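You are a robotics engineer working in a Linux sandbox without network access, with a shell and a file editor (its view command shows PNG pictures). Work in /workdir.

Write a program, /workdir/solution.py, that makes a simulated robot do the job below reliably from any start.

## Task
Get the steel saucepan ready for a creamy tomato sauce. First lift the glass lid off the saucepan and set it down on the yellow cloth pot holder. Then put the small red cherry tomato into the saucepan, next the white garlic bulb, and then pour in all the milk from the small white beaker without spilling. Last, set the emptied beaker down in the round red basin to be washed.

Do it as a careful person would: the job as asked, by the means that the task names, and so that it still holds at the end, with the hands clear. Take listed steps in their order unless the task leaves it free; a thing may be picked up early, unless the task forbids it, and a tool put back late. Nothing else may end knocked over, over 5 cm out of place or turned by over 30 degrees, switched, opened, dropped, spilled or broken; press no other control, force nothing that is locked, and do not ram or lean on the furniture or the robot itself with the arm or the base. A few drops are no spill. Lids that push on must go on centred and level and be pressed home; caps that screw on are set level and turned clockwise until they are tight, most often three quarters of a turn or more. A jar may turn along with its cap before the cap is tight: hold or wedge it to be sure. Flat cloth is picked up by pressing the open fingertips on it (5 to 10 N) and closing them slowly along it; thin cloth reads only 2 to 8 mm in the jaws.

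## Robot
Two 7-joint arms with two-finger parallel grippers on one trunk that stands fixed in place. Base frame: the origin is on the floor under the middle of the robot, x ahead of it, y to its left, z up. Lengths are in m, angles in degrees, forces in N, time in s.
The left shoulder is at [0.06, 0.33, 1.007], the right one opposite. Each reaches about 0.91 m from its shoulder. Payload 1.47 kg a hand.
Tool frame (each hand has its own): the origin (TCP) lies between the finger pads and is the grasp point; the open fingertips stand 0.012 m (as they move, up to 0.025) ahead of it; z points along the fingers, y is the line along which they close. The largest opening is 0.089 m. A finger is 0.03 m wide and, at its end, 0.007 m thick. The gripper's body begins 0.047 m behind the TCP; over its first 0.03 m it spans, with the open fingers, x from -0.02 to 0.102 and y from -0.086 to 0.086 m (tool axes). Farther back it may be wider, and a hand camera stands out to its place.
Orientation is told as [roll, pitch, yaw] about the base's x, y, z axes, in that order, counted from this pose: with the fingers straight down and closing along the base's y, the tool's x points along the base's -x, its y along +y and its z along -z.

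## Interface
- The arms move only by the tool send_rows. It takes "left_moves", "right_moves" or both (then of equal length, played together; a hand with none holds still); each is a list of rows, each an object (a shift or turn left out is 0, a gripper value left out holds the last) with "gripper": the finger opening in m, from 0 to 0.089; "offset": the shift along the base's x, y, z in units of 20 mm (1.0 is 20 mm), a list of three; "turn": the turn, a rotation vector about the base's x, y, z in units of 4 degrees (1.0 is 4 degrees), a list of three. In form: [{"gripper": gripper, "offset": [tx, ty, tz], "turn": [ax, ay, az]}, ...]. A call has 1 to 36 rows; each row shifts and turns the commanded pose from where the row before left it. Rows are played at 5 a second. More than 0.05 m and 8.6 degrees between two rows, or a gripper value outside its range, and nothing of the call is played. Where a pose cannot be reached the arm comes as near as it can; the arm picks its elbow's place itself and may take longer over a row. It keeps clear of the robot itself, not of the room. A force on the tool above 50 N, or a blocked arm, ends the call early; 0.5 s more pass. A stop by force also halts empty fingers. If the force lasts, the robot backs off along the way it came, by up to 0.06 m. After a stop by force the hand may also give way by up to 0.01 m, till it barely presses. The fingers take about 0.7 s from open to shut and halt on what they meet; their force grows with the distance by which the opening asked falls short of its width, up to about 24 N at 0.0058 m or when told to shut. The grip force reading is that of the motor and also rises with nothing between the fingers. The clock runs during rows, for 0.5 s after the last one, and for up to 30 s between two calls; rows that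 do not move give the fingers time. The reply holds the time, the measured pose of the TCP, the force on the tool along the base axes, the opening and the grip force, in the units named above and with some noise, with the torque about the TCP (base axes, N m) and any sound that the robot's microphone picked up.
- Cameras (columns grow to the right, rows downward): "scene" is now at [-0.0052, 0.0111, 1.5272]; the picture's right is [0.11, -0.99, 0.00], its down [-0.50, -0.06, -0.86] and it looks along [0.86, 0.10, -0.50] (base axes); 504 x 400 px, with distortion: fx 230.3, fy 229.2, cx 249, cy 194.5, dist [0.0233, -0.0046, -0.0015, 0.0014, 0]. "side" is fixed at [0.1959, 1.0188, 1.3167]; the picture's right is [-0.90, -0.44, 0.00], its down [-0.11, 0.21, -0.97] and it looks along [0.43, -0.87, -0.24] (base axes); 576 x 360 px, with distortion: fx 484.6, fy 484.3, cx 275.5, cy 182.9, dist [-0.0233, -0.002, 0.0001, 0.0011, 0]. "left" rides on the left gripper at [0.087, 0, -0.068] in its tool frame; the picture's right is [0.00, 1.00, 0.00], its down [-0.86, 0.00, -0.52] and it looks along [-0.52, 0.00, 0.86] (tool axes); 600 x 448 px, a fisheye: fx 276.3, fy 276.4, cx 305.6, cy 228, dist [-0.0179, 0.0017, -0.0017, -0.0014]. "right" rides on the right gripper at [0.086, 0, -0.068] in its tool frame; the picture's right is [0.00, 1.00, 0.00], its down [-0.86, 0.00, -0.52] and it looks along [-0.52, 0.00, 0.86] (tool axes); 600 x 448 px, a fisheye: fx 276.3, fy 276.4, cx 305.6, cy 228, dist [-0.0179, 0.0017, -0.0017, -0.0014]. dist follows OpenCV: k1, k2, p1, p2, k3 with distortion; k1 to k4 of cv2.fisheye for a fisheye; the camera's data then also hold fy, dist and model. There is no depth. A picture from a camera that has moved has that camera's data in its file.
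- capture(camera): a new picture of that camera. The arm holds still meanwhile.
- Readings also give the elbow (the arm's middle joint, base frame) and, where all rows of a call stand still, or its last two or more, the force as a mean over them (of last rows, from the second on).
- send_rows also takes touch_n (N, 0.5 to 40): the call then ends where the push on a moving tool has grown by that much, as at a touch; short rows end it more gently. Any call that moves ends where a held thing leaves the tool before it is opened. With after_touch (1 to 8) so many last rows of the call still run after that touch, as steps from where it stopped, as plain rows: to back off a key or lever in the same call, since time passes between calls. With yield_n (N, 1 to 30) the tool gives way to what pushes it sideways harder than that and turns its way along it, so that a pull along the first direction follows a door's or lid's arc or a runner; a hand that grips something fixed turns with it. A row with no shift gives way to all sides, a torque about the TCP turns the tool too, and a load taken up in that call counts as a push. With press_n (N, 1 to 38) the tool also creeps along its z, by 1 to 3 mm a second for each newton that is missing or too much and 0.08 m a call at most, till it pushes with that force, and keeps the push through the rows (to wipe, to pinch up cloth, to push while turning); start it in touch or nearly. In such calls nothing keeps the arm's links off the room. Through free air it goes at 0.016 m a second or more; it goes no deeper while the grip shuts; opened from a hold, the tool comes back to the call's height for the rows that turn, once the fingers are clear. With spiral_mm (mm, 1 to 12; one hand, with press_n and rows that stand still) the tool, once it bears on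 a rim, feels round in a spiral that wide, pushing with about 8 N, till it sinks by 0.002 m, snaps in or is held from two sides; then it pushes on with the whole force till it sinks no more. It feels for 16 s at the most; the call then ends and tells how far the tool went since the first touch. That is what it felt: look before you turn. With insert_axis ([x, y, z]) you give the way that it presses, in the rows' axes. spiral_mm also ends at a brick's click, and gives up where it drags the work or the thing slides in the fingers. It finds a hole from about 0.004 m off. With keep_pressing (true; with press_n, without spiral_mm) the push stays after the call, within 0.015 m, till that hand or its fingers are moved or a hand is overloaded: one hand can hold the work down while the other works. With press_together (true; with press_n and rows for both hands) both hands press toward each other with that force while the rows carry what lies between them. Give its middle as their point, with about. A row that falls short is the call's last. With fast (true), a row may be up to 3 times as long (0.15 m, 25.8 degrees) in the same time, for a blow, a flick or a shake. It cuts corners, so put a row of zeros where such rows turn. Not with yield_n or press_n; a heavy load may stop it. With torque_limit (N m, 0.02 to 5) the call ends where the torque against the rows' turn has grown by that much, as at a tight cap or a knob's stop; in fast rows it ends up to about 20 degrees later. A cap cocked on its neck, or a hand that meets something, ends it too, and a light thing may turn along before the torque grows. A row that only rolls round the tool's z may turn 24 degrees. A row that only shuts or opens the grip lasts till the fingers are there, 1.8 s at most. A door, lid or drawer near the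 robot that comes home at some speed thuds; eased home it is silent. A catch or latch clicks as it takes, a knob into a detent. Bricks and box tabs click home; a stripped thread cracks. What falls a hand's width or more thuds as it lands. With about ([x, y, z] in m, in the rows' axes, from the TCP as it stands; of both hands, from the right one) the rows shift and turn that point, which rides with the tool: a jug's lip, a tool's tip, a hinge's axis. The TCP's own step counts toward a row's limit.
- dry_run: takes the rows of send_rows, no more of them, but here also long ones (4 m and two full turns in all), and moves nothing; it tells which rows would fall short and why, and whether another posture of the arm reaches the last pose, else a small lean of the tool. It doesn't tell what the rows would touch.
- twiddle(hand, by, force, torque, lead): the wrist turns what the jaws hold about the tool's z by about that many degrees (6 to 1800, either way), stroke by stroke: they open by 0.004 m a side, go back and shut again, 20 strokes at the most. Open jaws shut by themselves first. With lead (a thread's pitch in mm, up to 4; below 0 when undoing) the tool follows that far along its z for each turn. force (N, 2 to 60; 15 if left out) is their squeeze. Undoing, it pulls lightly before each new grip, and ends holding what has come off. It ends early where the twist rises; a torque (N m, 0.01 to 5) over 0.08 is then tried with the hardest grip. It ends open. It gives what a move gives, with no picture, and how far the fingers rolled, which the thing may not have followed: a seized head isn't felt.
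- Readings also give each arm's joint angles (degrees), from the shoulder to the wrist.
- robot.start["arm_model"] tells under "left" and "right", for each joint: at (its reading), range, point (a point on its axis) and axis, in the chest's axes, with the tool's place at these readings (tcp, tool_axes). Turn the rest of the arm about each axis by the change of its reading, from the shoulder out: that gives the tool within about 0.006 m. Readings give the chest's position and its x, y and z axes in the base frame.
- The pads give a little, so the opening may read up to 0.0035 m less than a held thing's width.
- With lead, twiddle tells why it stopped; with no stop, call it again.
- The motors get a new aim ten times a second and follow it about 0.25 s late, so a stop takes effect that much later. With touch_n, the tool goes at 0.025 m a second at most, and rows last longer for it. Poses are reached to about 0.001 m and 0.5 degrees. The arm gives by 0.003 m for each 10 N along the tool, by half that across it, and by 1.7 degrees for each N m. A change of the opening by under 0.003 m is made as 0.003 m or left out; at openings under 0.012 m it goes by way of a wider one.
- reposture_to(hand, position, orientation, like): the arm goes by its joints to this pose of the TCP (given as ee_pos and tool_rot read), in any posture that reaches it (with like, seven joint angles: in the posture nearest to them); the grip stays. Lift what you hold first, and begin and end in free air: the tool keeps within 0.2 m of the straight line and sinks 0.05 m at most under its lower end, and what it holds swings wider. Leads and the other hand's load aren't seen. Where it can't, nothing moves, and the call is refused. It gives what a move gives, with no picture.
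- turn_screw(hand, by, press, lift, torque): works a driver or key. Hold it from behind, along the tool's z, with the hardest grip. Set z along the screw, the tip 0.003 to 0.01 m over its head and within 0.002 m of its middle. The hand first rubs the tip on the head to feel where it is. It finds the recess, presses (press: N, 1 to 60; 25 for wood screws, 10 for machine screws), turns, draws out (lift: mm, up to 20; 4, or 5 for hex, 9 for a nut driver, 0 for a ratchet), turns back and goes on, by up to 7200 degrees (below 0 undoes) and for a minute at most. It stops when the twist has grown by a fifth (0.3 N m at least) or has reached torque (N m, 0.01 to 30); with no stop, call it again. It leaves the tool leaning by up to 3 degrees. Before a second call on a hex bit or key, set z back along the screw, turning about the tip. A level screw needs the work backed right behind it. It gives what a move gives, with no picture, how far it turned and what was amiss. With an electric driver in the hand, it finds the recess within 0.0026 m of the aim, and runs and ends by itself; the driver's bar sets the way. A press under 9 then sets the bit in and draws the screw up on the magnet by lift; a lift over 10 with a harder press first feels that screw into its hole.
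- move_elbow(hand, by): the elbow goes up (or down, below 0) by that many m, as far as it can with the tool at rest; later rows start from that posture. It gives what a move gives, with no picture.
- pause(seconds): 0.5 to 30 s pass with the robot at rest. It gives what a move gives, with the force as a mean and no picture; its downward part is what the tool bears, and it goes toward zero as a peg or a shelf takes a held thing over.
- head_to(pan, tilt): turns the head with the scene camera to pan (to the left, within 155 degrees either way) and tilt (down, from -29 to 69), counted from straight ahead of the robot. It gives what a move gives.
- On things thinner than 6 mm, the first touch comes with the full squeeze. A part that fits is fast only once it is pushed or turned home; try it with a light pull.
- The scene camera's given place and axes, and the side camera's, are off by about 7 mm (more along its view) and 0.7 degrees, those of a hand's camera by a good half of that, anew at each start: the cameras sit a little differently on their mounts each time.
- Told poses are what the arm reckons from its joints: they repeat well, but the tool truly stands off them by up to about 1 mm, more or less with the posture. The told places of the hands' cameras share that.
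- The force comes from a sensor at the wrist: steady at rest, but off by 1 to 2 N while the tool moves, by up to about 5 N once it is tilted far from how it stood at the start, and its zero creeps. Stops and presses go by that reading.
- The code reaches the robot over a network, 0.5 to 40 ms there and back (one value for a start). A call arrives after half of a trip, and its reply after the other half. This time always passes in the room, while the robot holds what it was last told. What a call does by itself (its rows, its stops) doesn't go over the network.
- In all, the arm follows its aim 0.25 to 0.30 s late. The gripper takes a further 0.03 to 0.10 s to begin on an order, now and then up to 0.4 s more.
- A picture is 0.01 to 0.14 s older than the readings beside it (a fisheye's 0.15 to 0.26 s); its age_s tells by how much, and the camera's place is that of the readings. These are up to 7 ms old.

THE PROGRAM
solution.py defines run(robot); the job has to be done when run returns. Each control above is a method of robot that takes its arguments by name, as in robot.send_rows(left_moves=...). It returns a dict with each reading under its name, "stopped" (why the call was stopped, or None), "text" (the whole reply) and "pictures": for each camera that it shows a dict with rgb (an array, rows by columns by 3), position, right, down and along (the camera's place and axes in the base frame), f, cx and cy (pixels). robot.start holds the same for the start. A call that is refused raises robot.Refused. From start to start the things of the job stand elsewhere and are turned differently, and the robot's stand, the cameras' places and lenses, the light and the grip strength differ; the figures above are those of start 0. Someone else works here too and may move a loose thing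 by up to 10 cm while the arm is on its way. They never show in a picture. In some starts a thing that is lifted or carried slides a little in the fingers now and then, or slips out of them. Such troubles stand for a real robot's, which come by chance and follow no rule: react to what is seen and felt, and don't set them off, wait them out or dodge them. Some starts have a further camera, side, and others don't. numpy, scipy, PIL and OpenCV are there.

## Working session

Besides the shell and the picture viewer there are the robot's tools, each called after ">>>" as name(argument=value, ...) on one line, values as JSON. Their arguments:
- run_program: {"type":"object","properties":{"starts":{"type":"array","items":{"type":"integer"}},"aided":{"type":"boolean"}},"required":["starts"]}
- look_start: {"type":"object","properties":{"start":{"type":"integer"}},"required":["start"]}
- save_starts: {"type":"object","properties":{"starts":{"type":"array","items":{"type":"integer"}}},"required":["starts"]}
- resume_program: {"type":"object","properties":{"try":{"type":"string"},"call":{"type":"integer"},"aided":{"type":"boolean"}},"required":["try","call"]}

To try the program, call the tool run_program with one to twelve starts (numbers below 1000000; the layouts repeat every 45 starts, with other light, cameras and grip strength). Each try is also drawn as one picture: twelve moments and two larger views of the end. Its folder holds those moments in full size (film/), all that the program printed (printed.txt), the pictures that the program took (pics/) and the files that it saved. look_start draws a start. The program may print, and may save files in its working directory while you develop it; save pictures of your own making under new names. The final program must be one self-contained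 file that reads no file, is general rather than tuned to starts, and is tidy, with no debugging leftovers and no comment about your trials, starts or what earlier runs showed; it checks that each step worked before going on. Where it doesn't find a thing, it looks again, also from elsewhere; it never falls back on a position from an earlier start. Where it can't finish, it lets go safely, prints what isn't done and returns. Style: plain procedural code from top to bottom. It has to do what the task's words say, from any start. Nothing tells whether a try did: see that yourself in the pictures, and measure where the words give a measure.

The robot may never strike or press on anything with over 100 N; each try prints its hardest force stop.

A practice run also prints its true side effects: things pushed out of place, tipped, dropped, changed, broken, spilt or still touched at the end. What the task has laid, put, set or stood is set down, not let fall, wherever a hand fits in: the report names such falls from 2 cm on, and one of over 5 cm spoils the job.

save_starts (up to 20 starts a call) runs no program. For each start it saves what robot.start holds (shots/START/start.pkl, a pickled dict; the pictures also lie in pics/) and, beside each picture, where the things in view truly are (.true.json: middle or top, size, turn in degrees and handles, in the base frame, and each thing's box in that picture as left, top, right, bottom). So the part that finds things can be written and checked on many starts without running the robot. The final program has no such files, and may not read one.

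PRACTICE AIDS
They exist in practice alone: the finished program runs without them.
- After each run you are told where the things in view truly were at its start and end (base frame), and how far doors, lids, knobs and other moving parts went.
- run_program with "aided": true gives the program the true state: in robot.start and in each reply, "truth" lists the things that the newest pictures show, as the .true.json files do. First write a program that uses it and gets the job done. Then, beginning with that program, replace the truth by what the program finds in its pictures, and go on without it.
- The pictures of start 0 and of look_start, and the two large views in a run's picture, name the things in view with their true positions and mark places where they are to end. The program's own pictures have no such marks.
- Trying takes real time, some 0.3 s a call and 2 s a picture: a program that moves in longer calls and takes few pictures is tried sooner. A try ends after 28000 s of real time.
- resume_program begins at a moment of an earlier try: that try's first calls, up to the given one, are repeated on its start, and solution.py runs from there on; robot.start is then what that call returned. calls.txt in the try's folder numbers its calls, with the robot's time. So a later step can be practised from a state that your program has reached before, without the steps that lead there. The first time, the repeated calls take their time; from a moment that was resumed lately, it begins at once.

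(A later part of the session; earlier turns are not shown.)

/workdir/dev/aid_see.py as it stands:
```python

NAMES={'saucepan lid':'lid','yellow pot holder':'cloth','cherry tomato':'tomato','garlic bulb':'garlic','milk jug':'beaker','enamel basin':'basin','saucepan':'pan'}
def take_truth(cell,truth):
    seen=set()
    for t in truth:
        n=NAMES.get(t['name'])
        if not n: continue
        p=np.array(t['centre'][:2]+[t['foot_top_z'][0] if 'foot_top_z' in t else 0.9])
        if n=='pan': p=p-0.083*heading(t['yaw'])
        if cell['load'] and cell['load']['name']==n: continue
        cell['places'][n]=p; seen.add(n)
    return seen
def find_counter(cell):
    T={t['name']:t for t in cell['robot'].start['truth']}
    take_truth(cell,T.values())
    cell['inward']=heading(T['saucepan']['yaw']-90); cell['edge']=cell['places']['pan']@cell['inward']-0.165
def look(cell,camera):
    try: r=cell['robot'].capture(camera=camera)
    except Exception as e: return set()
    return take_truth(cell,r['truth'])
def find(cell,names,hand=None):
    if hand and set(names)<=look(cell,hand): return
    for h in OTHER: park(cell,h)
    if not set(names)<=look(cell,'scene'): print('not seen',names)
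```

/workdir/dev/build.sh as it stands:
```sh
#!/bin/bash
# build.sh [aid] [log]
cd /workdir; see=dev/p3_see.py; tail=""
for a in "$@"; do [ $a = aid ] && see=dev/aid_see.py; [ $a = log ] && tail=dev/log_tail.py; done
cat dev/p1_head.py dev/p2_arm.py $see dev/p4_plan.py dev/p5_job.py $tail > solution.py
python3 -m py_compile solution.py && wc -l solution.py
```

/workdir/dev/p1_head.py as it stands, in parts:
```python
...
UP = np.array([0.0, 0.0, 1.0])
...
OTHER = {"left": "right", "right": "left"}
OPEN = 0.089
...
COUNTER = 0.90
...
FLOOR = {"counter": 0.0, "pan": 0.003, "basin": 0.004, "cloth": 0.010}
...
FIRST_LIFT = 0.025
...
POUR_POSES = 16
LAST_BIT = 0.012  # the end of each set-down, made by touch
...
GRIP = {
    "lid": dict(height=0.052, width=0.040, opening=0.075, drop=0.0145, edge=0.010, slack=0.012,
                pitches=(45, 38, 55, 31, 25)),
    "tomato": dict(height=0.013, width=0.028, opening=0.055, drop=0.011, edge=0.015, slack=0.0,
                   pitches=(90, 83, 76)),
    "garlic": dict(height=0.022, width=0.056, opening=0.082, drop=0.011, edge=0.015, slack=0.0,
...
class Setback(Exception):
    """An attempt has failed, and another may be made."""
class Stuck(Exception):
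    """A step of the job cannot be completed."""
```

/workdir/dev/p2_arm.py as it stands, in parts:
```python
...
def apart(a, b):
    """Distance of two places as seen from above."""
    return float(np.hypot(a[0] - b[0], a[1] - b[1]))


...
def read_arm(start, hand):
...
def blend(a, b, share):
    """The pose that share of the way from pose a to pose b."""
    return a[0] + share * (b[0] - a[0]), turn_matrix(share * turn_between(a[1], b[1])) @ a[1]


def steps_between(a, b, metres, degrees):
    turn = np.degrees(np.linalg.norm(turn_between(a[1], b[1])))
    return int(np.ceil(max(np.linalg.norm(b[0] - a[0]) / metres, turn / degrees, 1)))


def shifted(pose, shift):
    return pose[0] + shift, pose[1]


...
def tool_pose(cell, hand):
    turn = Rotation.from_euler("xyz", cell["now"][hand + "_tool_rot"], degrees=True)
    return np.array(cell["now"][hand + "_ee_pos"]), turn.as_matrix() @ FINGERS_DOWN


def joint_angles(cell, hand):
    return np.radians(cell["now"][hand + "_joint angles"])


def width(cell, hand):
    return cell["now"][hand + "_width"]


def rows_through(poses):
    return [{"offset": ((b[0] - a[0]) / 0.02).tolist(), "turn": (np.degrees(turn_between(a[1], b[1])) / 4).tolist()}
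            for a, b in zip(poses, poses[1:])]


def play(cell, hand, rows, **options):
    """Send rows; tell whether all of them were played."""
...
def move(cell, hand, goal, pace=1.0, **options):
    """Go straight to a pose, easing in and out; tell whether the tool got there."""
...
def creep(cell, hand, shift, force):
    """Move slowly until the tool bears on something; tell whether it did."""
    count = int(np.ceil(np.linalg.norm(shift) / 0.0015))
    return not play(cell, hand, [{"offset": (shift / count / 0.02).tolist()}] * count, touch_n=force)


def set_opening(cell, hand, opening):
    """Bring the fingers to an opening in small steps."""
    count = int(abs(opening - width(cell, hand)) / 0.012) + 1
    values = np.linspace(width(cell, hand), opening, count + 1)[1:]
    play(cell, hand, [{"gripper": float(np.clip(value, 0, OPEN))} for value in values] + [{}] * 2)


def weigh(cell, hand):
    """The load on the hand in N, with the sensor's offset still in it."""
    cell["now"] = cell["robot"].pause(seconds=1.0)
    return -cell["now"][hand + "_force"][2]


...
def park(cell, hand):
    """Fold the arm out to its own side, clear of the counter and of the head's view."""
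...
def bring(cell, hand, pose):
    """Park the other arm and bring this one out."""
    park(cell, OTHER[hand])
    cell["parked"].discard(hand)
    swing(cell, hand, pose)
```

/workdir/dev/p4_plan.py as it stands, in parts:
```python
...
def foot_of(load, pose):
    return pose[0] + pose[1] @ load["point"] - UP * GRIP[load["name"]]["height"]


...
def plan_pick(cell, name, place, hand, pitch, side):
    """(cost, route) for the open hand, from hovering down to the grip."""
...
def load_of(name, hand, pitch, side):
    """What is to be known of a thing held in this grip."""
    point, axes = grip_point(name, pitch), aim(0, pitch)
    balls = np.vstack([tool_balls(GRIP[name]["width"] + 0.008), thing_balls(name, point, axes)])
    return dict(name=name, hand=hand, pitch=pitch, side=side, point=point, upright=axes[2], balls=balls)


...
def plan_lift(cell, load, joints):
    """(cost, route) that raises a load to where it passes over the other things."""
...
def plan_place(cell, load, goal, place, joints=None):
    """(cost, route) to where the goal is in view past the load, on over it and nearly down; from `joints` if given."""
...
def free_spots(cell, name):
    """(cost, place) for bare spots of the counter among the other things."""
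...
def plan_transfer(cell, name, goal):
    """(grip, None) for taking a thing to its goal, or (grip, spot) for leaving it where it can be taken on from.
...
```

```bash
cd /workdir; cat > dev/p5_job.py <<'EOF'

# ---------------------------------------------------------------- handling things

def holds(cell, hand, name):
    return abs(width(cell, hand) - GRIP[name]["width"]) < 0.008 and cell["now"][hand + "_grip_force"] > 1.2


def close_on(cell, hand, name):
    """Shut the fingers on a thing; on the soft tomato only until they bear lightly."""
    set_opening(cell, hand, GRIP[name]["width"] + 0.007)
    for opening in (0.0252, 0.022) if name == "tomato" else (0.0,):
        play(cell, hand, [{"gripper": opening}] + [{}] * 4)
        if cell["now"][hand + "_grip_force"] > 2.8:
            return


def back_off(cell, hand, distance=0.05):
    """Draw the open hand back along its fingers, then up to where it overlooks the things."""
    pose = tool_pose(cell, hand)
    if pose[0][2] < COUNTER + 0.155:
        if distance:
            pose = shifted(pose, -distance * pose[1][:, 2])
            move(cell, hand, pose, pace=0.6)
        move(cell, hand, shifted(pose, UP * max(0.03, COUNTER + 0.16 - pose[0][2])))


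def check_hold(cell):
    """If the load has left the fingers, note where, clear the hand away and raise Setback."""
    load = cell["load"]
    name, hand = load["name"], load["hand"]
    if not holds(cell, hand, name):
        cell["load"] = None
        cell["places"][name] = foot_of(load, tool_pose(cell, hand)) * (1, 1, 0) + UP * COUNTER
        set_opening(cell, hand, min(OPEN, GRIP[name]["width"] + 0.012))
        back_off(cell, hand, 0.05 if load["side"] else 0.0)
        raise Setback(f"the {name} slipped out")


def carry(cell, route, pace=0.6, **options):
    """Follow a route with the load; tell whether it got through."""
    for pose in route:
        arrived = move(cell, cell["load"]["hand"], pose, pace, **options)
        check_hold(cell)
        if not arrived:
            return False
    return True


def pick_up(cell, name, grip):
    """Grip a thing, watching it on the way in, and lift it clear of the others."""
    hand, place = grip[0], cell["places"][name]
    route = plan_pick(cell, name, place, *grip)[1]
    bring(cell, hand, route[0])
    set_opening(cell, hand, GRIP[name]["opening"])
    for pose, touch in (route[1], 8), (route[2], 5), (None, None):
        seen = look(cell, hand)
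        shift = cell["places"][name] - place
        if name not in seen or np.linalg.norm(shift) > 0.02:
            back_off(cell, hand)
            raise Setback(f"the {name} is not where it was")
        if pose and not move(cell, hand, shifted(pose, shift), 0.6, touch_n=touch):
            back_off(cell, hand)
            raise Setback(f"the hand met something on its way to the {name}")
    tare = weigh(cell, hand)
    close_on(cell, hand, name)
    if not holds(cell, hand, name):
        set_opening(cell, hand, GRIP[name]["opening"])
        back_off(cell, hand)
        raise Setback(f"the fingers missed the {name}")
    load = cell["load"] = load_of(name, *grip)
    carry(cell, [shifted(tool_pose(cell, hand), FIRST_LIFT * UP)], pace=0.4)
    load["weight"] = weigh(cell, hand) - tare
    route = plan_lift(cell, load, joint_angles(cell, hand))[1]
    if route is None or not carry(cell, route):
        raise Setback(f"the {name} cannot be lifted there")


def come_to(cell, goal, plan, last):
    """Carry the load along plan(joints), all but its `last` poses, until the goal is seen where it was planned for.

    Return those last poses."""
    hand = cell["load"]["hand"]
    for _ in range(4):
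        place = cell["places"][goal]
        route = plan(joint_angles(cell, hand))[1]
        if route is None or not carry(cell, route[:-last]):
            break
        if goal in look(cell, hand):
            shift = cell["places"][goal] - place
            if np.linalg.norm(shift) < 0.012:
                return [shifted(pose, shift) for pose in route[-last:]]
        elif goal not in look(cell, "scene"):
            break
    raise Setback(f"the {cell['load']['name']} cannot be brought to the {goal}")


def set_down(cell, route, goal):
    """Lower the load along a route until it stands, let go and draw back."""
    load = cell["load"]
    name, hand = load["name"], load["hand"]
    if not carry(cell, route[:-1]):
        raise Setback(f"the hand did not get through with the {name}")
    if carry(cell, route[-1:], pace=0.5, touch_n=5):
        creep(cell, hand, -UP * (LAST_BIT + 0.006), 3)
        check_hold(cell)
    pose = tool_pose(cell, hand)
    if pose[0][2] > route[-1][0][2] + 0.006 + GRIP[name]["slack"]:
        carry(cell, route[-2:-1])
        raise Setback(f"the {name} met something on its way down")
    cell["places"][name] = foot_of(load, pose) * (1, 1, 0) + UP * (COUNTER + FLOOR[goal])
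    set_opening(cell, hand, min(OPEN, width(cell, hand) + (0.009 if goal == "pan" else 0.025)))
    cell["load"] = None
    back_off(cell, hand, 0.0 if goal == "pan" else 0.05)


def put_aside(cell, spot=None):
    """Set the load down on the counter, at `spot` or else on a bare spot nearby."""
    load = cell["load"]
    here = tool_pose(cell, load["hand"])[0]
    spots = sorted(free_spots(cell, load["name"]), key=lambda pair: pair[0] + apart(pair[1], here) / 0.1)
    for place in ([] if spot is None else [spot]) + [place for _, place in spots[:20]]:
        route = plan_place(cell, load, "counter", place, joint_angles(cell, load["hand"]))[1]
        try:
            if route:
                set_down(cell, route, "counter")
        except Setback as setback:
            print(f"Trying again: {setback}.")
        if not cell["load"]:
            return
    raise Stuck(f"there is no room to set the {load['name']} down")


def pour(cell):
    """Empty the held beaker into the pan; tip it a second time if it still weighs too much."""
    load = cell["load"]
    hand = load["hand"]
    route = come_to(cell, "pan", functools.partial(plan_pour, cell, load), POUR_POSES)
    upright, before = tool_pose(cell, hand), weigh(cell, hand)
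    poses = [blend(a, b, share) for a, b in zip(route, route[1:]) for share in np.arange(5) / 5] + route[-1:]
    for _ in range(2):
        tipped = carry(cell, route[:1]) and play(cell, hand, rows_through(poses) + [{}] * 15)
        cell["poured"] |= tipped
        check_hold(cell)
        reached = int(np.argmin([steps_between(pose, tool_pose(cell, hand), 0.002, 0.5) for pose in poses]))
        play(cell, hand, rows_through([tool_pose(cell, hand)] + poses[reached::-2]))
        carry(cell, [upright])
        if tipped and load["weight"] - before + weigh(cell, hand) < 0.9:
            return
    if not cell["poured"]:
        raise Setback("the beaker could not be tipped all the way")


# ---------------------------------------------------------------- the job

def lies_in(cell, name, goal):
    room = {"cloth": 0.025, "pan": 0.075, "basin": 0.06}[goal]
    return apart(cell["places"][name], cell["places"][goal]) < room


def transfer(cell, name, goal):
    """Take a thing to its goal, the beaker by way of the pan, until a picture shows it there."""
    for _ in range(10):
        grip, spot = plan_transfer(cell, name, goal)
        try:
            pick_up(cell, name, grip)
            if spot is not None:
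                put_aside(cell, spot)
            else:
                if name == "beaker" and not cell["poured"]:
                    pour(cell)
                set_down(cell, come_to(cell, goal, lambda joints: plan_place(
                    cell, cell["load"], goal, cell["places"][goal], joints), 2), goal)
        except Setback as setback:
            print(f"Trying again: {setback}.")
            if cell["load"]:
                put_aside(cell)
        find(cell, [name, goal], grip[0])
        if lies_in(cell, name, goal):
            return
    raise Stuck(f"the {name} does not get to the {goal}")


def run(robot):
    cell = dict(robot=robot, now=robot.start, arms={hand: read_arm(robot.start, hand) for hand in OTHER},
                places={}, parked=set(), load=None, poured=False)
    steps = [("lid", "cloth"), ("tomato", "pan"), ("garlic", "pan"), ("beaker", "basin")]
    try:
        find_counter(cell)
        for hand in OTHER:
            park(cell, hand)
        find(cell, ["pan", "lid", "cloth", "basin", "beaker", "garlic", "tomato"])
        while steps:
            transfer(cell, *steps[0])
            steps.pop(0)
    except (Stuck, robot.Refused) as trouble:
        print(f"Giving up: {trouble}. Not done: {steps}")
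        if cell["load"]:
            put_aside(cell)
    for hand in OTHER:
        park(cell, hand)
    look(cell, "scene")
EOF
cat >> dev/log_tail.py <<'EOF'
EOF
python3 - <<'EOF'
import re
s=open('/workdir/dev/log_tail.py').read()
print(s[-200:])
EOF
dev/build.sh aid log; tail -n 2 /tmp/b0.txt /tmp/b1.txt | cut -c1-200; ls runs/009_start4 runs/009_start4/pics | head -50
```

```text
_moment'],'q',[round(a) for a in r[h+'_joint angles']],r['stopped'] or '',extra or '')
            return r
        return g
_run=run
def run(robot):
    s=_Spy(robot); s.last=robot.start
    _run(s)

854 solution.py
==> /tmp/b0.txt <==
42 lid r38- 1/2 > 0 s21 | tom r90 0/0 RELAY 0 s24 | tom l83 0/0 > 4 s25 | gar l83 0/0 > 6 s19 | bea r39- 0/1 pour 1 s22 > 2 s21 g16 40s
44 lid l45+ 0/1 > 0 s29 | tom l90 0/0 > 4 s27 | gar l83 0/0 > 6 s42 | bea l39+ 1/0 pour 0 s36 > 1 s24 g16 31s

==> /tmp/b1.txt <==
39 lid r45+ 0/1 > 0 s22 | tom r90 0/0 RELAY 3 s22 | tom l83 2/2 > 4 s19 | gar l83 0/1 > 6 s16 | bea r39+ 0/0 pour 0 s26 > 1 s26 g16 44s
41 lid r31+ 1/2 > 1 s17 | tom l76 3/4 > 4 s14 | gar l83 1/1 > 6 s15 | bea r39+ 0/0 pour 3 s20 > 3 s17 g9 27s
runs/009_start4:
calls.txt
film
film.png
log.txt
pics
printed.txt
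solution.py
truths.json

runs/009_start4/pics:
000_left.json
000_left.png
000_right.json
000_right.png
000_scene.json
000_scene.png
000_side.json
000_side.png
006_scene.json
006_scene.png
011_left.json
011_left.png
013_left.json
013_left.png
016_left.json
016_left.png
026_left.json
026_left.png
035_left.json
035_left.png
043_right.json
043_right.png
045_right.json
045_right.png
048_right.json
048_right.png
078_right.json
078_right.png
087_left.json
087_left.png
089_left.json
089_left.png
092_left.json
092_left.png
111_left.json
111_left.png
118_left.json
118_left.png
122_left.json
```

>>> run_program(starts=[51,70,71,72,29,39,41,42,43,32,10,1], aided=true)

```text
start 51: the program ran to its end; ended at 293 s after 133 calls; force stops 0; side effects: none; picture: runs/011_start51/film.png
truly, at the start (base frame, m): saucepan lid middle [0.73, 0.22, 1.015], turned 0.0 degrees; yellow pot holder middle [0.769, -0.305, 0.905], its own corners [[0.847, -0.382, 0.903], [0.847, -0.381, 0.909], [0.662, -0.309, 0.909], [0.661, -0.313, 0.903]], 58% lying open; cherry tomato middle [0.602, -0.204, 0.914], turned 103.0 degrees; saucepan middle [0.73, 0.303, 0.949], turned 90.0 degrees; garlic bulb middle [0.627, -0.092, 0.926], turned 159.0 degrees; milk jug middle [0.614, 0.046, 0.943], turned 14.0 degrees; enamel basin middle [0.821, -0.057, 0.936], turned -93.0 degrees
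truly, at the end (base frame, m): saucepan lid middle [0.77, -0.304, 0.939], turned -57.0 degrees; yellow pot holder middle [0.769, -0.305, 0.905], its own corners [[0.847, -0.382, 0.903], [0.847, -0.381, 0.909], [0.662, -0.309, 0.909], [0.661, -0.313, 0.903]], 58% lying open; cherry tomato middle [0.695, 0.251, 0.919], turned -160.0 degrees; saucepan middle [0.73, 0.303, 0.949], turned 90.0 degrees; garlic bulb middle [0.776, 0.199, 0.923], turned 171.0 degrees; milk jug middle [0.821, -0.058, 0.947], turned -15.0 degrees; enamel basin middle [0.821, -0.057, 0.936], turned -93.0 degrees
truly, parts that move: cooker front left knob turns from 0 (shut) to 160 (open) degrees: 0 at the start, 0 to 0 on the way, 0 at the end; cooker back left knob turns from 0 (shut) to 160 (open) degrees: 0 at the start, 0 to 0 on the way, 0 at the end; cooker back right knob turns from 0 (shut) to 160 (open) degrees: 0 at the start, 0 to 0 on the way, 0 at the end; microwave start button slides from 0 (shut) to 2 (open) mm: -0 at the start, -0 to -0 on the way, -0 at the end; microwave stop button slides from 0 (shut) to 2 (open) mm: -0 at the start, -0 to -0 on the way, -0 at the end; cooker gas cock turns from 0 (shut) to 90 (open) degrees: 90 at the start, 90 to 90 on the way, 90 at the end; bread bin lid turns from 0 (shut) to 78 (open) degrees: -0 at the start, -0 to -0 on the way, -0 at the end

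start 70: the program ran to its end; ended at 294 s after 134 calls; force stops 0; side effects: none; picture: runs/011_start70/film.png
truly, at the start (base frame, m): saucepan lid middle [0.73, 0.17, 1.015], turned 0.0 degrees; yellow pot holder middle [0.769, -0.355, 0.905], its own corners [[0.847, -0.432, 0.903], [0.847, -0.431, 0.909], [0.662, -0.359, 0.909], [0.661, -0.363, 0.903]], 58% lying open; cherry tomato middle [0.601, -0.292, 0.914], turned 137.0 degrees; saucepan middle [0.73, 0.253, 0.949], turned 90.0 degrees; garlic bulb middle [0.62, -0.107, 0.926], turned 71.0 degrees; milk jug middle [0.607, -0.005, 0.943], turned -113.0 degrees; enamel basin middle [0.858, -0.119, 0.936], turned -89.0 degrees
truly, at the end (base frame, m): saucepan lid middle [0.77, -0.355, 0.939], turned -19.0 degrees; yellow pot holder middle [0.769, -0.355, 0.905], its own corners [[0.847, -0.432, 0.903], [0.847, -0.431, 0.909], [0.662, -0.359, 0.909], [0.661, -0.363, 0.903]], 58% lying open; cherry tomato middle [0.707, 0.136, 0.919], turned 160.0 degrees; saucepan middle [0.73, 0.253, 0.949], turned 90.0 degrees; garlic bulb middle [0.743, 0.138, 0.921], turned -62.0 degrees; milk jug middle [0.869, -0.106, 0.947], turned -143.0 degrees; enamel basin middle [0.858, -0.119, 0.936], turned -89.0 degrees
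truly, parts that move: cooker front left knob turns from 0 (shut) to 160 (open) degrees: 0 at the start, 0 to 0 on the way, 0 at the end; cooker gas cock turns from 0 (shut) to 90 (open) degrees: 90 at the start, 90 to 90 on the way, 90 at the end; bread bin lid turns from 0 (shut) to 78 (open) degrees: -0 at the start, -0 to -0 on the way, -0 at the end; cooker back left knob turns from 0 (shut) to 160 (open) degrees: 0 at the start, 0 to 0 on the way, 0 at the end

start 71: the program ran to its end; ended at 271 s after 116 calls; force stops 0; side effects: none; picture: runs/011_start71/film.png
truly, at the start (base frame, m): saucepan lid middle [0.325, 0.636, 1.015], turned 45.0 degrees; yellow pot holder middle [0.724, 0.293, 0.905], its own corners [[0.834, 0.293, 0.903], [0.833, 0.294, 0.909], [0.652, 0.214, 0.909], [0.653, 0.211, 0.903]], 58% lying open; cherry tomato middle [0.506, 0.288, 0.914], turned -98.0 degrees; saucepan middle [0.267, 0.695, 0.949], turned 135.0 degrees; garlic bulb middle [0.419, 0.339, 0.926], turned 90.0 degrees; milk jug middle [0.361, 0.445, 0.943], turned 45.0 degrees; enamel basin middle [0.595, 0.532, 0.936], turned 135.0 degrees; microwave stop button middle [0.613, 0.405, 1.489], slid to -0.0 (shut 0.0, open 0.002); microwave door middle [0.467, 0.574, 1.591], turned to 0.0 degrees (shut 0.0, open 100.0); microwave start button middle [0.644, 0.374, 1.489], slid to -0.0 (shut 0.0, open 0.002); microwave time dial middle [0.622, 0.383, 1.597], turned to -0.0 degrees (shut 0.0, open 330.0)
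truly, at the end (base frame, m): saucepan lid middle [0.724, 0.294, 0.939], turned -7.0 degrees; yellow pot holder middle [0.724, 0.293, 0.905], its own corners [[0.834, 0.293, 0.903], [0.833, 0.294, 0.909], [0.652, 0.214, 0.909], [0.653, 0.211, 0.903]], 58% lying open; cherry tomato middle [0.368, 0.683, 0.919], turned 121.0 degrees; saucepan middle [0.267, 0.695, 0.949], turned 135.0 degrees; garlic bulb middle [0.337, 0.587, 0.931], turned 134.0 degrees; milk jug middle [0.61, 0.538, 0.947], turned 24.0 degrees; enamel basin middle [0.595, 0.532, 0.936], turned 135.0 degrees; bread bin lid middle [-0.067, 1.057, 1.016], turned to -0.0 degrees (shut 0.0, open 78.0)
truly, parts that move: microwave stop button slides from 0 (shut) to 2 (open) mm: -0 at the start, -0 to -0 on the way, -0 at the end; microwave door turns from 0 (shut) to 100 (open) degrees: 0 at the start, 0 to 0 on the way, 0 at the end; microwave start button slides from 0 (shut) to 2 (open) mm: -0 at the start, -0 to -0 on the way, -0 at the end; microwave time dial turns from 0 (shut) to 330 (open) degrees: -0 at the start, -0 to -0 on the way, -0 at the end; bread bin lid turns from 0 (shut) to 78 (open) degrees: -0 at the start, -0 to -0 on the way, -0 at the end; cooker gas cock turns from 0 (shut) to 90 (open) degrees: 90 at the start, 90 to 90 on the way, 90 at the end; cooker front left knob turns from 0 (shut) to 160 (open) degrees: 0 at the start, 0 to 0 on the way, 0 at the end

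start 72: the program ran to its end; ended at 241 s after 112 calls; force stops 0; side effects: none; picture: runs/011_start72/film.png
truly, at the start (base frame, m): saucepan lid middle [0.636, -0.325, 1.015], turned -45.0 degrees; yellow pot holder middle [0.293, -0.724, 0.905], its own corners [[0.294, -0.834, 0.903], [0.294, -0.833, 0.909], [0.214, -0.652, 0.909], [0.211, -0.653, 0.903]], 58% lying open; cherry tomato middle [0.181, -0.608, 0.914], turned 106.0 degrees; saucepan middle [0.695, -0.266, 0.949], turned 45.0 degrees; garlic bulb middle [0.364, -0.404, 0.926], turned 76.0 degrees; milk jug middle [0.445, -0.361, 0.943], turned -45.0 degrees; enamel basin middle [0.502, -0.573, 0.936], turned -45.0 degrees
truly, at the end (base frame, m): saucepan lid middle [0.293, -0.725, 0.939], turned -105.0 degrees; yellow pot holder middle [0.293, -0.724, 0.905], its own corners [[0.293, -0.834, 0.903], [0.294, -0.833, 0.909], [0.214, -0.652, 0.909], [0.211, -0.653, 0.903]], 58% lying open; cherry tomato middle [0.689, -0.337, 0.919], turned 54.0 degrees; saucepan middle [0.695, -0.266, 0.949], turned 45.0 degrees; garlic bulb middle [0.61, -0.365, 0.936], turned 57.0 degrees; milk jug middle [0.516, -0.58, 0.947], turned -60.0 degrees; enamel basin middle [0.502, -0.573, 0.936], turned -45.0 degrees; cooker front left knob middle [-0.12, -0.757, 0.833], turned to 0.0 degrees (shut 0.0, open 160.0); cooker back left knob middle [-0.202, -0.839, 0.833], turned to 0.0 degrees (shut 0.0, open 160.0)
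truly, parts that move: cooker front left knob turns from 0 (shut) to 160 (open) degrees: 0 at the start, 0 to 0 on the way, 0 at the end; cooker back left knob turns from 0 (shut) to 160 (open) degrees: 0 at the start, 0 to 0 on the way, 0 at the end; microwave start button slides from 0 (shut) to 2 (open) mm: -0 at the start, -0 to -0 on the way, -0 at the end; microwave stop button slides from 0 (shut) to 2 (open) mm: -0 at the start, -0 to -0 on the way, -0 at the end; cooker gas cock turns from 0 (shut) to 90 (open) degrees: 90 at the start, 90 to 90 on the way, 90 at the end; right grocery cupboard door turns from 0 (shut) to 100 (open) degrees: 0 at the start, 0 to 0 on the way, 0 at the end

start 29: the program ran to its end; ended at 375 s after 165 calls; force stops 0; side effects: none; picture: runs/011_start29/film.png
truly, at the start (base frame, m): saucepan lid middle [0.68, 0.22, 1.015], turned 0.0 degrees; yellow pot holder middle [0.719, -0.305, 0.905], its own corners [[0.797, -0.382, 0.903], [0.797, -0.381, 0.909], [0.612, -0.309, 0.909], [0.611, -0.313, 0.903]], 58% lying open; cherry tomato middle [0.632, -0.411, 0.914], turned 137.0 degrees; saucepan middle [0.68, 0.303, 0.949], turned 90.0 degrees; garlic bulb middle [0.546, -0.294, 0.926], turned -24.0 degrees; milk jug middle [0.549, 0.009, 0.943], turned -136.0 degrees; enamel basin middle [0.76, -0.05, 0.936], turned 0.0 degrees
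truly, at the end (base frame, m): saucepan lid middle [0.72, -0.305, 0.939], turned -50.0 degrees; yellow pot holder middle [0.719, -0.305, 0.905], its own corners [[0.797, -0.382, 0.903], [0.797, -0.381, 0.909], [0.612, -0.309, 0.909], [0.611, -0.313, 0.903]], 58% lying open; cherry tomato middle [0.668, 0.284, 0.92], turned 85.0 degrees; saucepan middle [0.68, 0.303, 0.949], turned 90.0 degrees; garlic bulb middle [0.659, 0.231, 0.921], turned 92.0 degrees; milk jug middle [0.775, -0.044, 0.947], turned -149.0 degrees; enamel basin middle [0.76, -0.05, 0.936], turned 0.0 degrees; cooker front left knob middle [0.45, -0.62, 0.833], turned to 0.0 degrees (shut 0.0, open 160.0); cooker back left knob middle [0.45, -0.736, 0.833], turned to 0.0 degrees (shut 0.0, open 160.0)
truly, parts that move: microwave start button slides from 0 (shut) to 2 (open) mm: -0 at the start, -0 to -0 on the way, -0 at the end; microwave stop button slides from 0 (shut) to 2 (open) mm: -0 at the start, -0 to -0 on the way, -0 at the end; cooker front left knob turns from 0 (shut) to 160 (open) degrees: 0 at the start, 0 to 0 on the way, 0 at the end; cooker back left knob turns from 0 (shut) to 160 (open) degrees: 0 at the start, 0 to 0 on the way, 0 at the end; cooker back right knob turns from 0 (shut) to 160 (open) degrees: 0 at the start, 0 to 0 on the way, 0 at the end; microwave time dial turns from 0 (shut) to 330 (open) degrees: -0 at the start, -0 to -0 on the way, -0 at the end; cooker gas cock turns from 0 (shut) to 90 (open) degrees: 90 at the start, 90 to 90 on the way, 90 at the end; bread bin lid turns from 0 (shut) to 78 (open) degrees: -0 at the start, -0 to -0 on the way, -0 at the end

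start 39: the program ran to its end; ended at 301 s after 134 calls; force stops 0; side effects: none; picture: runs/011_start39/film.png
truly, at the start (base frame, m): saucepan lid middle [0.68, 0.17, 1.015], turned 0.0 degrees; yellow pot holder middle [0.719, -0.355, 0.905], its own corners [[0.797, -0.432, 0.903], [0.797, -0.431, 0.909], [0.612, -0.359, 0.909], [0.611, -0.363, 0.903]], 58% lying open; cherry tomato middle [0.559, -0.34, 0.914], turned 22.0 degrees; saucepan middle [0.68, 0.253, 0.949], turned 90.0 degrees; garlic bulb middle [0.581, -0.118, 0.926], turned 134.0 degrees; milk jug middle [0.57, 0.01, 0.943], turned 0.0 degrees; enamel basin middle [0.788, -0.094, 0.936], turned -79.0 degrees
truly, at the end (base frame, m): saucepan lid middle [0.719, -0.354, 0.939], turned -31.0 degrees; yellow pot holder middle [0.719, -0.355, 0.905], its own corners [[0.797, -0.432, 0.903], [0.797, -0.431, 0.909], [0.612, -0.359, 0.909], [0.611, -0.363, 0.903]], 58% lying open; cherry tomato middle [0.687, 0.148, 0.919], turned -178.0 degrees; saucepan middle [0.68, 0.253, 0.949], turned 90.0 degrees; garlic bulb middle [0.715, 0.195, 0.921], turned 98.0 degrees; milk jug middle [0.802, -0.089, 0.947], turned -16.0 degrees; enamel basin middle [0.788, -0.094, 0.936], turned -79.0 degrees; cooker front left knob middle [0.45, -0.67, 0.833], turned to 0.0 degrees (shut 0.0, open 160.0); cooker back left knob middle [0.45, -0.786, 0.833], turned to 0.0 degrees (shut 0.0, open 160.0)
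truly, parts that move: microwave start button slides from 0 (shut) to 2 (open) mm: -0 at the start, -0 to -0 on the way, -0 at the end; microwave stop button slides from 0 (shut) to 2 (open) mm: -0 at the start, -0 to -0 on the way, -0 at the end; cooker front left knob turns from 0 (shut) to 160 (open) degrees: 0 at the start, 0 to 0 on the way, 0 at the end; cooker back left knob turns from 0 (shut) to 160 (open) degrees: 0 at the start, 0 to 0 on the way, 0 at the end; cooker gas cock turns from 0 (shut) to 90 (open) degrees: 90 at the start, 90 to 90 on the way, 90 at the end; right grocery cupboard door turns from 0 (shut) to 100 (open) degrees: 0 at the start, 0 to 0 on the way, 0 at the end; bread bin lid turns from 0 (shut) to 78 (open) degrees: -0 at the start, -0 to -0 on the way, -0 at the end

start 41: the program ran to its end; ended at 259 s after 105 calls; force stops 0; side effects: milk jug was dropped, not set down; picture: runs/011_start41/film.png
truly, at the start (base frame, m): saucepan lid middle [0.73, 0.22, 1.015], turned 0.0 degrees; yellow pot holder middle [0.769, -0.305, 0.905], its own corners [[0.847, -0.382, 0.903], [0.847, -0.381, 0.909], [0.662, -0.309, 0.909], [0.661, -0.313, 0.903]], 58% lying open; cherry tomato middle [0.587, -0.202, 0.914], turned -49.0 degrees; saucepan middle [0.73, 0.303, 0.949], turned 90.0 degrees; garlic bulb middle [0.596, -0.101, 0.926], turned -151.0 degrees; milk jug middle [0.605, 0.002, 0.943], turned -168.0 degrees; enamel basin middle [0.855, -0.064, 0.936], turned -83.0 degrees
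truly, at the end (base frame, m): saucepan lid middle [0.771, -0.304, 0.939], turned -17.0 degrees; yellow pot holder middle [0.769, -0.305, 0.905], its own corners [[0.847, -0.382, 0.903], [0.847, -0.381, 0.909], [0.662, -0.309, 0.909], [0.661, -0.313, 0.903]], 58% lying open; cherry tomato middle [0.734, 0.218, 0.918], turned 131.0 degrees; saucepan middle [0.73, 0.303, 0.949], turned 89.0 degrees; garlic bulb middle [0.778, 0.216, 0.921], turned 11.0 degrees; milk jug middle [-0.419, 0.189, 0.035], turned -52.0 degrees; enamel basin middle [0.855, -0.064, 0.936], turned -83.0 degrees
truly, parts that move: cooker front left knob turns from 0 (shut) to 160 (open) degrees: 0 at the start, 0 to 0 on the way, 0 at the end; microwave start button slides from 0 (shut) to 2 (open) mm: -0 at the start, -0 to -0 on the way, -0 at the end; microwave stop button slides from 0 (shut) to 2 (open) mm: -0 at the start, -0 to -0 on the way, -0 at the end; cooker gas cock turns from 0 (shut) to 90 (open) degrees: 90 at the start, 90 to 90 on the way, 90 at the end; cooker back left knob turns from 0 (shut) to 160 (open) degrees: 0 at the start, 0 to 0 on the way, 0 at the end; cooker back right knob turns from 0 (shut) to 160 (open) degrees: 0 at the start, 0 to 0 on the way, 0 at the end; bread bin lid turns from 0 (shut) to 78 (open) degrees: -0 at the start, -0 to -0 on the way, -0 at the end; microwave time dial turns from 0 (shut) to 330 (open) degrees: -0 at the start, -0 to -0 on the way, -0 at the end
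Trying again: the beaker slipped out.
Giving up: no hand can take the beaker to the basin. Not done: [('beaker', 'basin')]

start 42: the program ran to its end; ended at 307 s after 138 calls; force stops 0; side effects: none; picture: runs/011_start42/film.png
truly, at the start (base frame, m): saucepan lid middle [0.68, 0.22, 1.015], turned 0.0 degrees; yellow pot holder middle [0.719, -0.305, 0.905], its own corners [[0.797, -0.382, 0.903], [0.797, -0.381, 0.909], [0.612, -0.309, 0.909], [0.611, -0.313, 0.903]], 58% lying open; cherry tomato middle [0.643, -0.179, 0.914], turned -20.0 degrees; saucepan middle [0.68, 0.303, 0.949], turned 90.0 degrees; garlic bulb middle [0.543, -0.038, 0.926], turned -170.0 degrees; milk jug middle [0.541, 0.222, 0.943], turned 90.0 degrees; enamel basin middle [0.837, -0.044, 0.936], turned -102.0 degrees
truly, at the end (base frame, m): saucepan lid middle [0.719, -0.304, 0.939], turned -50.0 degrees; yellow pot holder middle [0.719, -0.305, 0.905], its own corners [[0.797, -0.382, 0.903], [0.797, -0.381, 0.909], [0.612, -0.309, 0.909], [0.611, -0.313, 0.903]], 58% lying open; cherry tomato middle [0.641, 0.189, 0.919], turned 180.0 degrees; saucepan middle [0.68, 0.303, 0.949], turned 90.0 degrees; garlic bulb middle [0.729, 0.224, 0.931], turned -145.0 degrees; milk jug middle [0.851, -0.049, 0.947], turned 81.0 degrees; enamel basin middle [0.837, -0.044, 0.936], turned -102.0 degrees; cooker front left knob middle [0.45, -0.62, 0.833], turned to 0.0 degrees (shut 0.0, open 160.0); cooker back left knob middle [0.45, -0.736, 0.833], turned to 0.0 degrees (shut 0.0, open 160.0)
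truly, parts that move: cooker front left knob turns from 0 (shut) to 160 (open) degrees: 0 at the start, 0 to 0 on the way, 0 at the end; cooker back left knob turns from 0 (shut) to 160 (open) degrees: 0 at the start, 0 to 0 on the way, 0 at the end; cooker back right knob turns from 0 (shut) to 160 (open) degrees: 0 at the start, 0 to 0 on the way, 0 at the end; cooker gas cock turns from 0 (shut) to 90 (open) degrees: 90 at the start, 90 to 90 on the way, 90 at the end; bread bin lid turns from 0 (shut) to 78 (open) degrees: -0 at the start, -0 to -0 on the way, -0 at the end

start 43: the program ran to its end; ended at 308 s after 134 calls; force stops 0; side effects: none; picture: runs/011_start43/film.png
truly, at the start (base frame, m): saucepan lid middle [0.73, 0.22, 1.015], turned 0.0 degrees; yellow pot holder middle [0.769, -0.305, 0.905], its own corners [[0.847, -0.382, 0.903], [0.847, -0.381, 0.909], [0.662, -0.309, 0.909], [0.661, -0.313, 0.903]], 58% lying open; cherry tomato middle [0.616, -0.257, 0.914], turned 23.0 degrees; saucepan middle [0.73, 0.303, 0.949], turned 90.0 degrees; garlic bulb middle [0.606, -0.172, 0.926], turned 48.0 degrees; milk jug middle [0.604, 0.05, 0.943], turned 10.0 degrees; enamel basin middle [0.825, -0.048, 0.936], turned 98.0 degrees
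truly, at the end (base frame, m): saucepan lid middle [0.769, -0.305, 0.939], turned -57.0 degrees; yellow pot holder middle [0.769, -0.305, 0.905], its own corners [[0.847, -0.382, 0.903], [0.847, -0.381, 0.909], [0.662, -0.309, 0.909], [0.661, -0.313, 0.903]], 58% lying open; cherry tomato middle [0.737, 0.22, 0.919], turned 54.0 degrees; saucepan middle [0.73, 0.303, 0.949], turned 90.0 degrees; garlic bulb middle [0.686, 0.194, 0.933], turned 74.0 degrees; milk jug middle [0.826, -0.048, 0.947], turned -18.0 degrees; enamel basin middle [0.825, -0.048, 0.936], turned 98.0 degrees
truly, parts that move: cooker front left knob turns from 0 (shut) to 160 (open) degrees: 0 at the start, 0 to 0 on the way, 0 at the end; cooker back left knob turns from 0 (shut) to 160 (open) degrees: 0 at the start, 0 to 0 on the way, 0 at the end; cooker back right knob turns from 0 (shut) to 160 (open) degrees: 0 at the start, 0 to 0 on the way, 0 at the end; microwave start button slides from 0 (shut) to 2 (open) mm: -0 at the start, -0 to -0 on the way, -0 at the end; microwave stop button slides from 0 (shut) to 2 (open) mm: -0 at the start, -0 to -0 on the way, -0 at the end; microwave time dial turns from 0 (shut) to 330 (open) degrees: -0 at the start, -0 to -0 on the way, -0 at the end; cooker gas cock turns from 0 (shut) to 90 (open) degrees: 90 at the start, 90 to 90 on the way, 90 at the end; bread bin lid turns from 0 (shut) to 78 (open) degrees: -0 at the start, -0 to -0 on the way, -0 at the end

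start 32: the program ran to its end; ended at 242 s after 115 calls; force stops 0; side effects: none; picture: runs/011_start32/film.png
truly, at the start (base frame, m): saucepan lid middle [0.68, 0.17, 1.015], turned 0.0 degrees; yellow pot holder middle [0.719, -0.355, 0.905], its own corners [[0.797, -0.432, 0.903], [0.797, -0.431, 0.909], [0.612, -0.359, 0.909], [0.611, -0.363, 0.903]], 58% lying open; cherry tomato middle [0.594, -0.203, 0.914], turned -91.0 degrees; saucepan middle [0.68, 0.253, 0.949], turned 90.0 degrees; garlic bulb middle [0.56, -0.13, 0.926], turned 0.0 degrees; milk jug middle [0.559, -0.03, 0.943], turned 126.0 degrees; enamel basin middle [0.778, -0.111, 0.936], turned 82.0 degrees
truly, at the end (base frame, m): saucepan lid middle [0.719, -0.354, 0.939], turned -52.0 degrees; yellow pot holder middle [0.719, -0.355, 0.905], its own corners [[0.797, -0.432, 0.903], [0.797, -0.431, 0.909], [0.612, -0.359, 0.909], [0.611, -0.363, 0.903]], 58% lying open; cherry tomato middle [0.623, 0.148, 0.919], turned -117.0 degrees; saucepan middle [0.68, 0.253, 0.949], turned 90.0 degrees; garlic bulb middle [0.674, 0.15, 0.921], turned 96.0 degrees; milk jug middle [0.793, -0.107, 0.947], turned 113.0 degrees; enamel basin middle [0.778, -0.111, 0.936], turned 82.0 degrees; cooker front left knob middle [0.45, -0.67, 0.833], turned to 0.0 degrees (shut 0.0, open 160.0); cooker back left knob middle [0.45, -0.786, 0.833], turned to 0.0 degrees (shut 0.0, open 160.0)
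truly, parts that move: microwave start button slides from 0 (shut) to 2 (open) mm: -0 at the start, -0 to -0 on the way, -0 at the end; microwave stop button slides from 0 (shut) to 2 (open) mm: -0 at the start, -0 to -0 on the way, -0 at the end; cooker front left knob turns from 0 (shut) to 160 (open) degrees: 0 at the start, 0 to 0 on the way, 0 at the end; cooker back left knob turns from 0 (shut) to 160 (open) degrees: 0 at the start, 0 to 0 on the way, 0 at the end; cooker gas cock turns from 0 (shut) to 90 (open) degrees: 90 at the start, 90 to 90 on the way, 90 at the end; bread bin lid turns from 0 (shut) to 78 (open) degrees: -0 at the start, -0 to -0 on the way, -0 at the end

start 10: the program ran to its end; ended at 284 s after 121 calls; force stops 0; side effects: none; picture: runs/011_start10/film.png
truly, at the start (base frame, m): saucepan lid middle [0.68, 0.22, 1.015], turned 0.0 degrees; yellow pot holder middle [0.719, -0.305, 0.905], its own corners [[0.797, -0.382, 0.903], [0.797, -0.381, 0.909], [0.612, -0.309, 0.909], [0.611, -0.313, 0.903]], 58% lying open; cherry tomato middle [0.542, -0.248, 0.914], turned -65.0 degrees; saucepan middle [0.68, 0.303, 0.949], turned 90.0 degrees; garlic bulb middle [0.536, -0.104, 0.926], turned -12.0 degrees; milk jug middle [0.565, 0.011, 0.943], turned 177.0 degrees; enamel basin middle [0.795, -0.03, 0.936], turned 92.0 degrees
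truly, at the end (base frame, m): saucepan lid middle [0.719, -0.307, 0.939], turned -30.0 degrees; yellow pot holder middle [0.719, -0.305, 0.905], its own corners [[0.797, -0.382, 0.903], [0.797, -0.381, 0.909], [0.612, -0.309, 0.909], [0.611, -0.313, 0.903]], 58% lying open; cherry tomato middle [0.624, 0.197, 0.919], turned -148.0 degrees; saucepan middle [0.68, 0.303, 0.949], turned 90.0 degrees; garlic bulb middle [0.652, 0.258, 0.921], turned 162.0 degrees; milk jug middle [0.811, -0.036, 0.947], turned 158.0 degrees; enamel basin middle [0.795, -0.03, 0.936], turned 92.0 degrees; cooker front left knob middle [0.45, -0.62, 0.833], turned to 0.0 degrees (shut 0.0, open 160.0); cooker back left knob middle [0.45, -0.736, 0.833], turned to 0.0 degrees (shut 0.0, open 160.0)
truly, parts that move: microwave start button slides from 0 (shut) to 2 (open) mm: -0 at the start, -0 to -0 on the way, -0 at the end; cooker front left knob turns from 0 (shut) to 160 (open) degrees: 0 at the start, 0 to 0 on the way, 0 at the end; cooker back left knob turns from 0 (shut) to 160 (open) degrees: 0 at the start, 0 to 0 on the way, 0 at the end; microwave stop button slides from 0 (shut) to 2 (open) mm: -0 at the start, -0 to -0 on the way, -0 at the end; cooker gas cock turns from 0 (shut) to 90 (open) degrees: 90 at the start, 90 to 90 on the way, 90 at the end; bread bin lid turns from 0 (shut) to 78 (open) degrees: -0 at the start, -0 to -0 on the way, -0 at the end

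start 1: the program ran to its end; ended at 306 s after 134 calls; force stops 0; side effects: none; picture: runs/011_start1/film.png
truly, at the start (base frame, m): saucepan lid middle [0.68, 0.27, 1.015], turned 0.0 degrees; yellow pot holder middle [0.719, -0.255, 0.905], its own corners [[0.797, -0.332, 0.903], [0.797, -0.331, 0.909], [0.612, -0.259, 0.909], [0.611, -0.263, 0.903]], 58% lying open; cherry tomato middle [0.55, -0.346, 0.914], turned -166.0 degrees; saucepan middle [0.68, 0.353, 0.949], turned 90.0 degrees; garlic bulb middle [0.563, -0.245, 0.926], turned -142.0 degrees; milk jug middle [0.546, 0.085, 0.943], turned -177.0 degrees; enamel basin middle [0.806, -0.002, 0.936], turned -13.0 degrees; microwave start button middle [0.72, -0.141, 1.489], slid to -0.0 (shut 0.0, open 0.002)
truly, at the end (base frame, m): saucepan lid middle [0.72, -0.254, 0.939], turned -7.0 degrees; yellow pot holder middle [0.719, -0.255, 0.905], its own corners [[0.797, -0.332, 0.903], [0.797, -0.331, 0.909], [0.612, -0.259, 0.909], [0.611, -0.263, 0.903]], 58% lying open; cherry tomato middle [0.69, 0.251, 0.918], turned -74.0 degrees; saucepan middle [0.68, 0.353, 0.949], turned 90.0 degrees; garlic bulb middle [0.711, 0.286, 0.921], turned 33.0 degrees; milk jug middle [0.821, 0.005, 0.947], turned 171.0 degrees; enamel basin middle [0.806, -0.002, 0.936], turned -13.0 degrees; cooker back left knob middle [0.45, -0.686, 0.833], turned to 0.0 degrees (shut 0.0, open 160.0); cooker front left knob middle [0.45, -0.57, 0.833], turned to 0.0 degrees (shut 0.0, open 160.0)
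truly, parts that move: microwave start button slides from 0 (shut) to 2 (open) mm: -0 at the start, -0 to -0 on the way, -0 at the end; cooker front left knob turns from 0 (shut) to 160 (open) degrees: 0 at the start, 0 to 0 on the way, 0 at the end; cooker back left knob turns from 0 (shut) to 160 (open) degrees: 0 at the start, 0 to 0 on the way, 0 at the end; cooker back right knob turns from 0 (shut) to 160 (open) degrees: 0 at the start, 0 to 0 on the way, 0 at the end; microwave stop button slides from 0 (shut) to 2 (open) mm: -0 at the start, -0 to -0 on the way, -0 at the end; microwave time dial turns from 0 (shut) to 330 (open) degrees: -0 at the start, -0 to -0 on the way, -0 at the end; cooker gas cock turns from 0 (shut) to 90 (open) degrees: 90 at the start, 90 to 90 on the way, 90 at the end; right grocery cupboard door turns from 0 (shut) to 100 (open) degrees: 0 at the start, 0 to 0 on the way, 0 at the end
```

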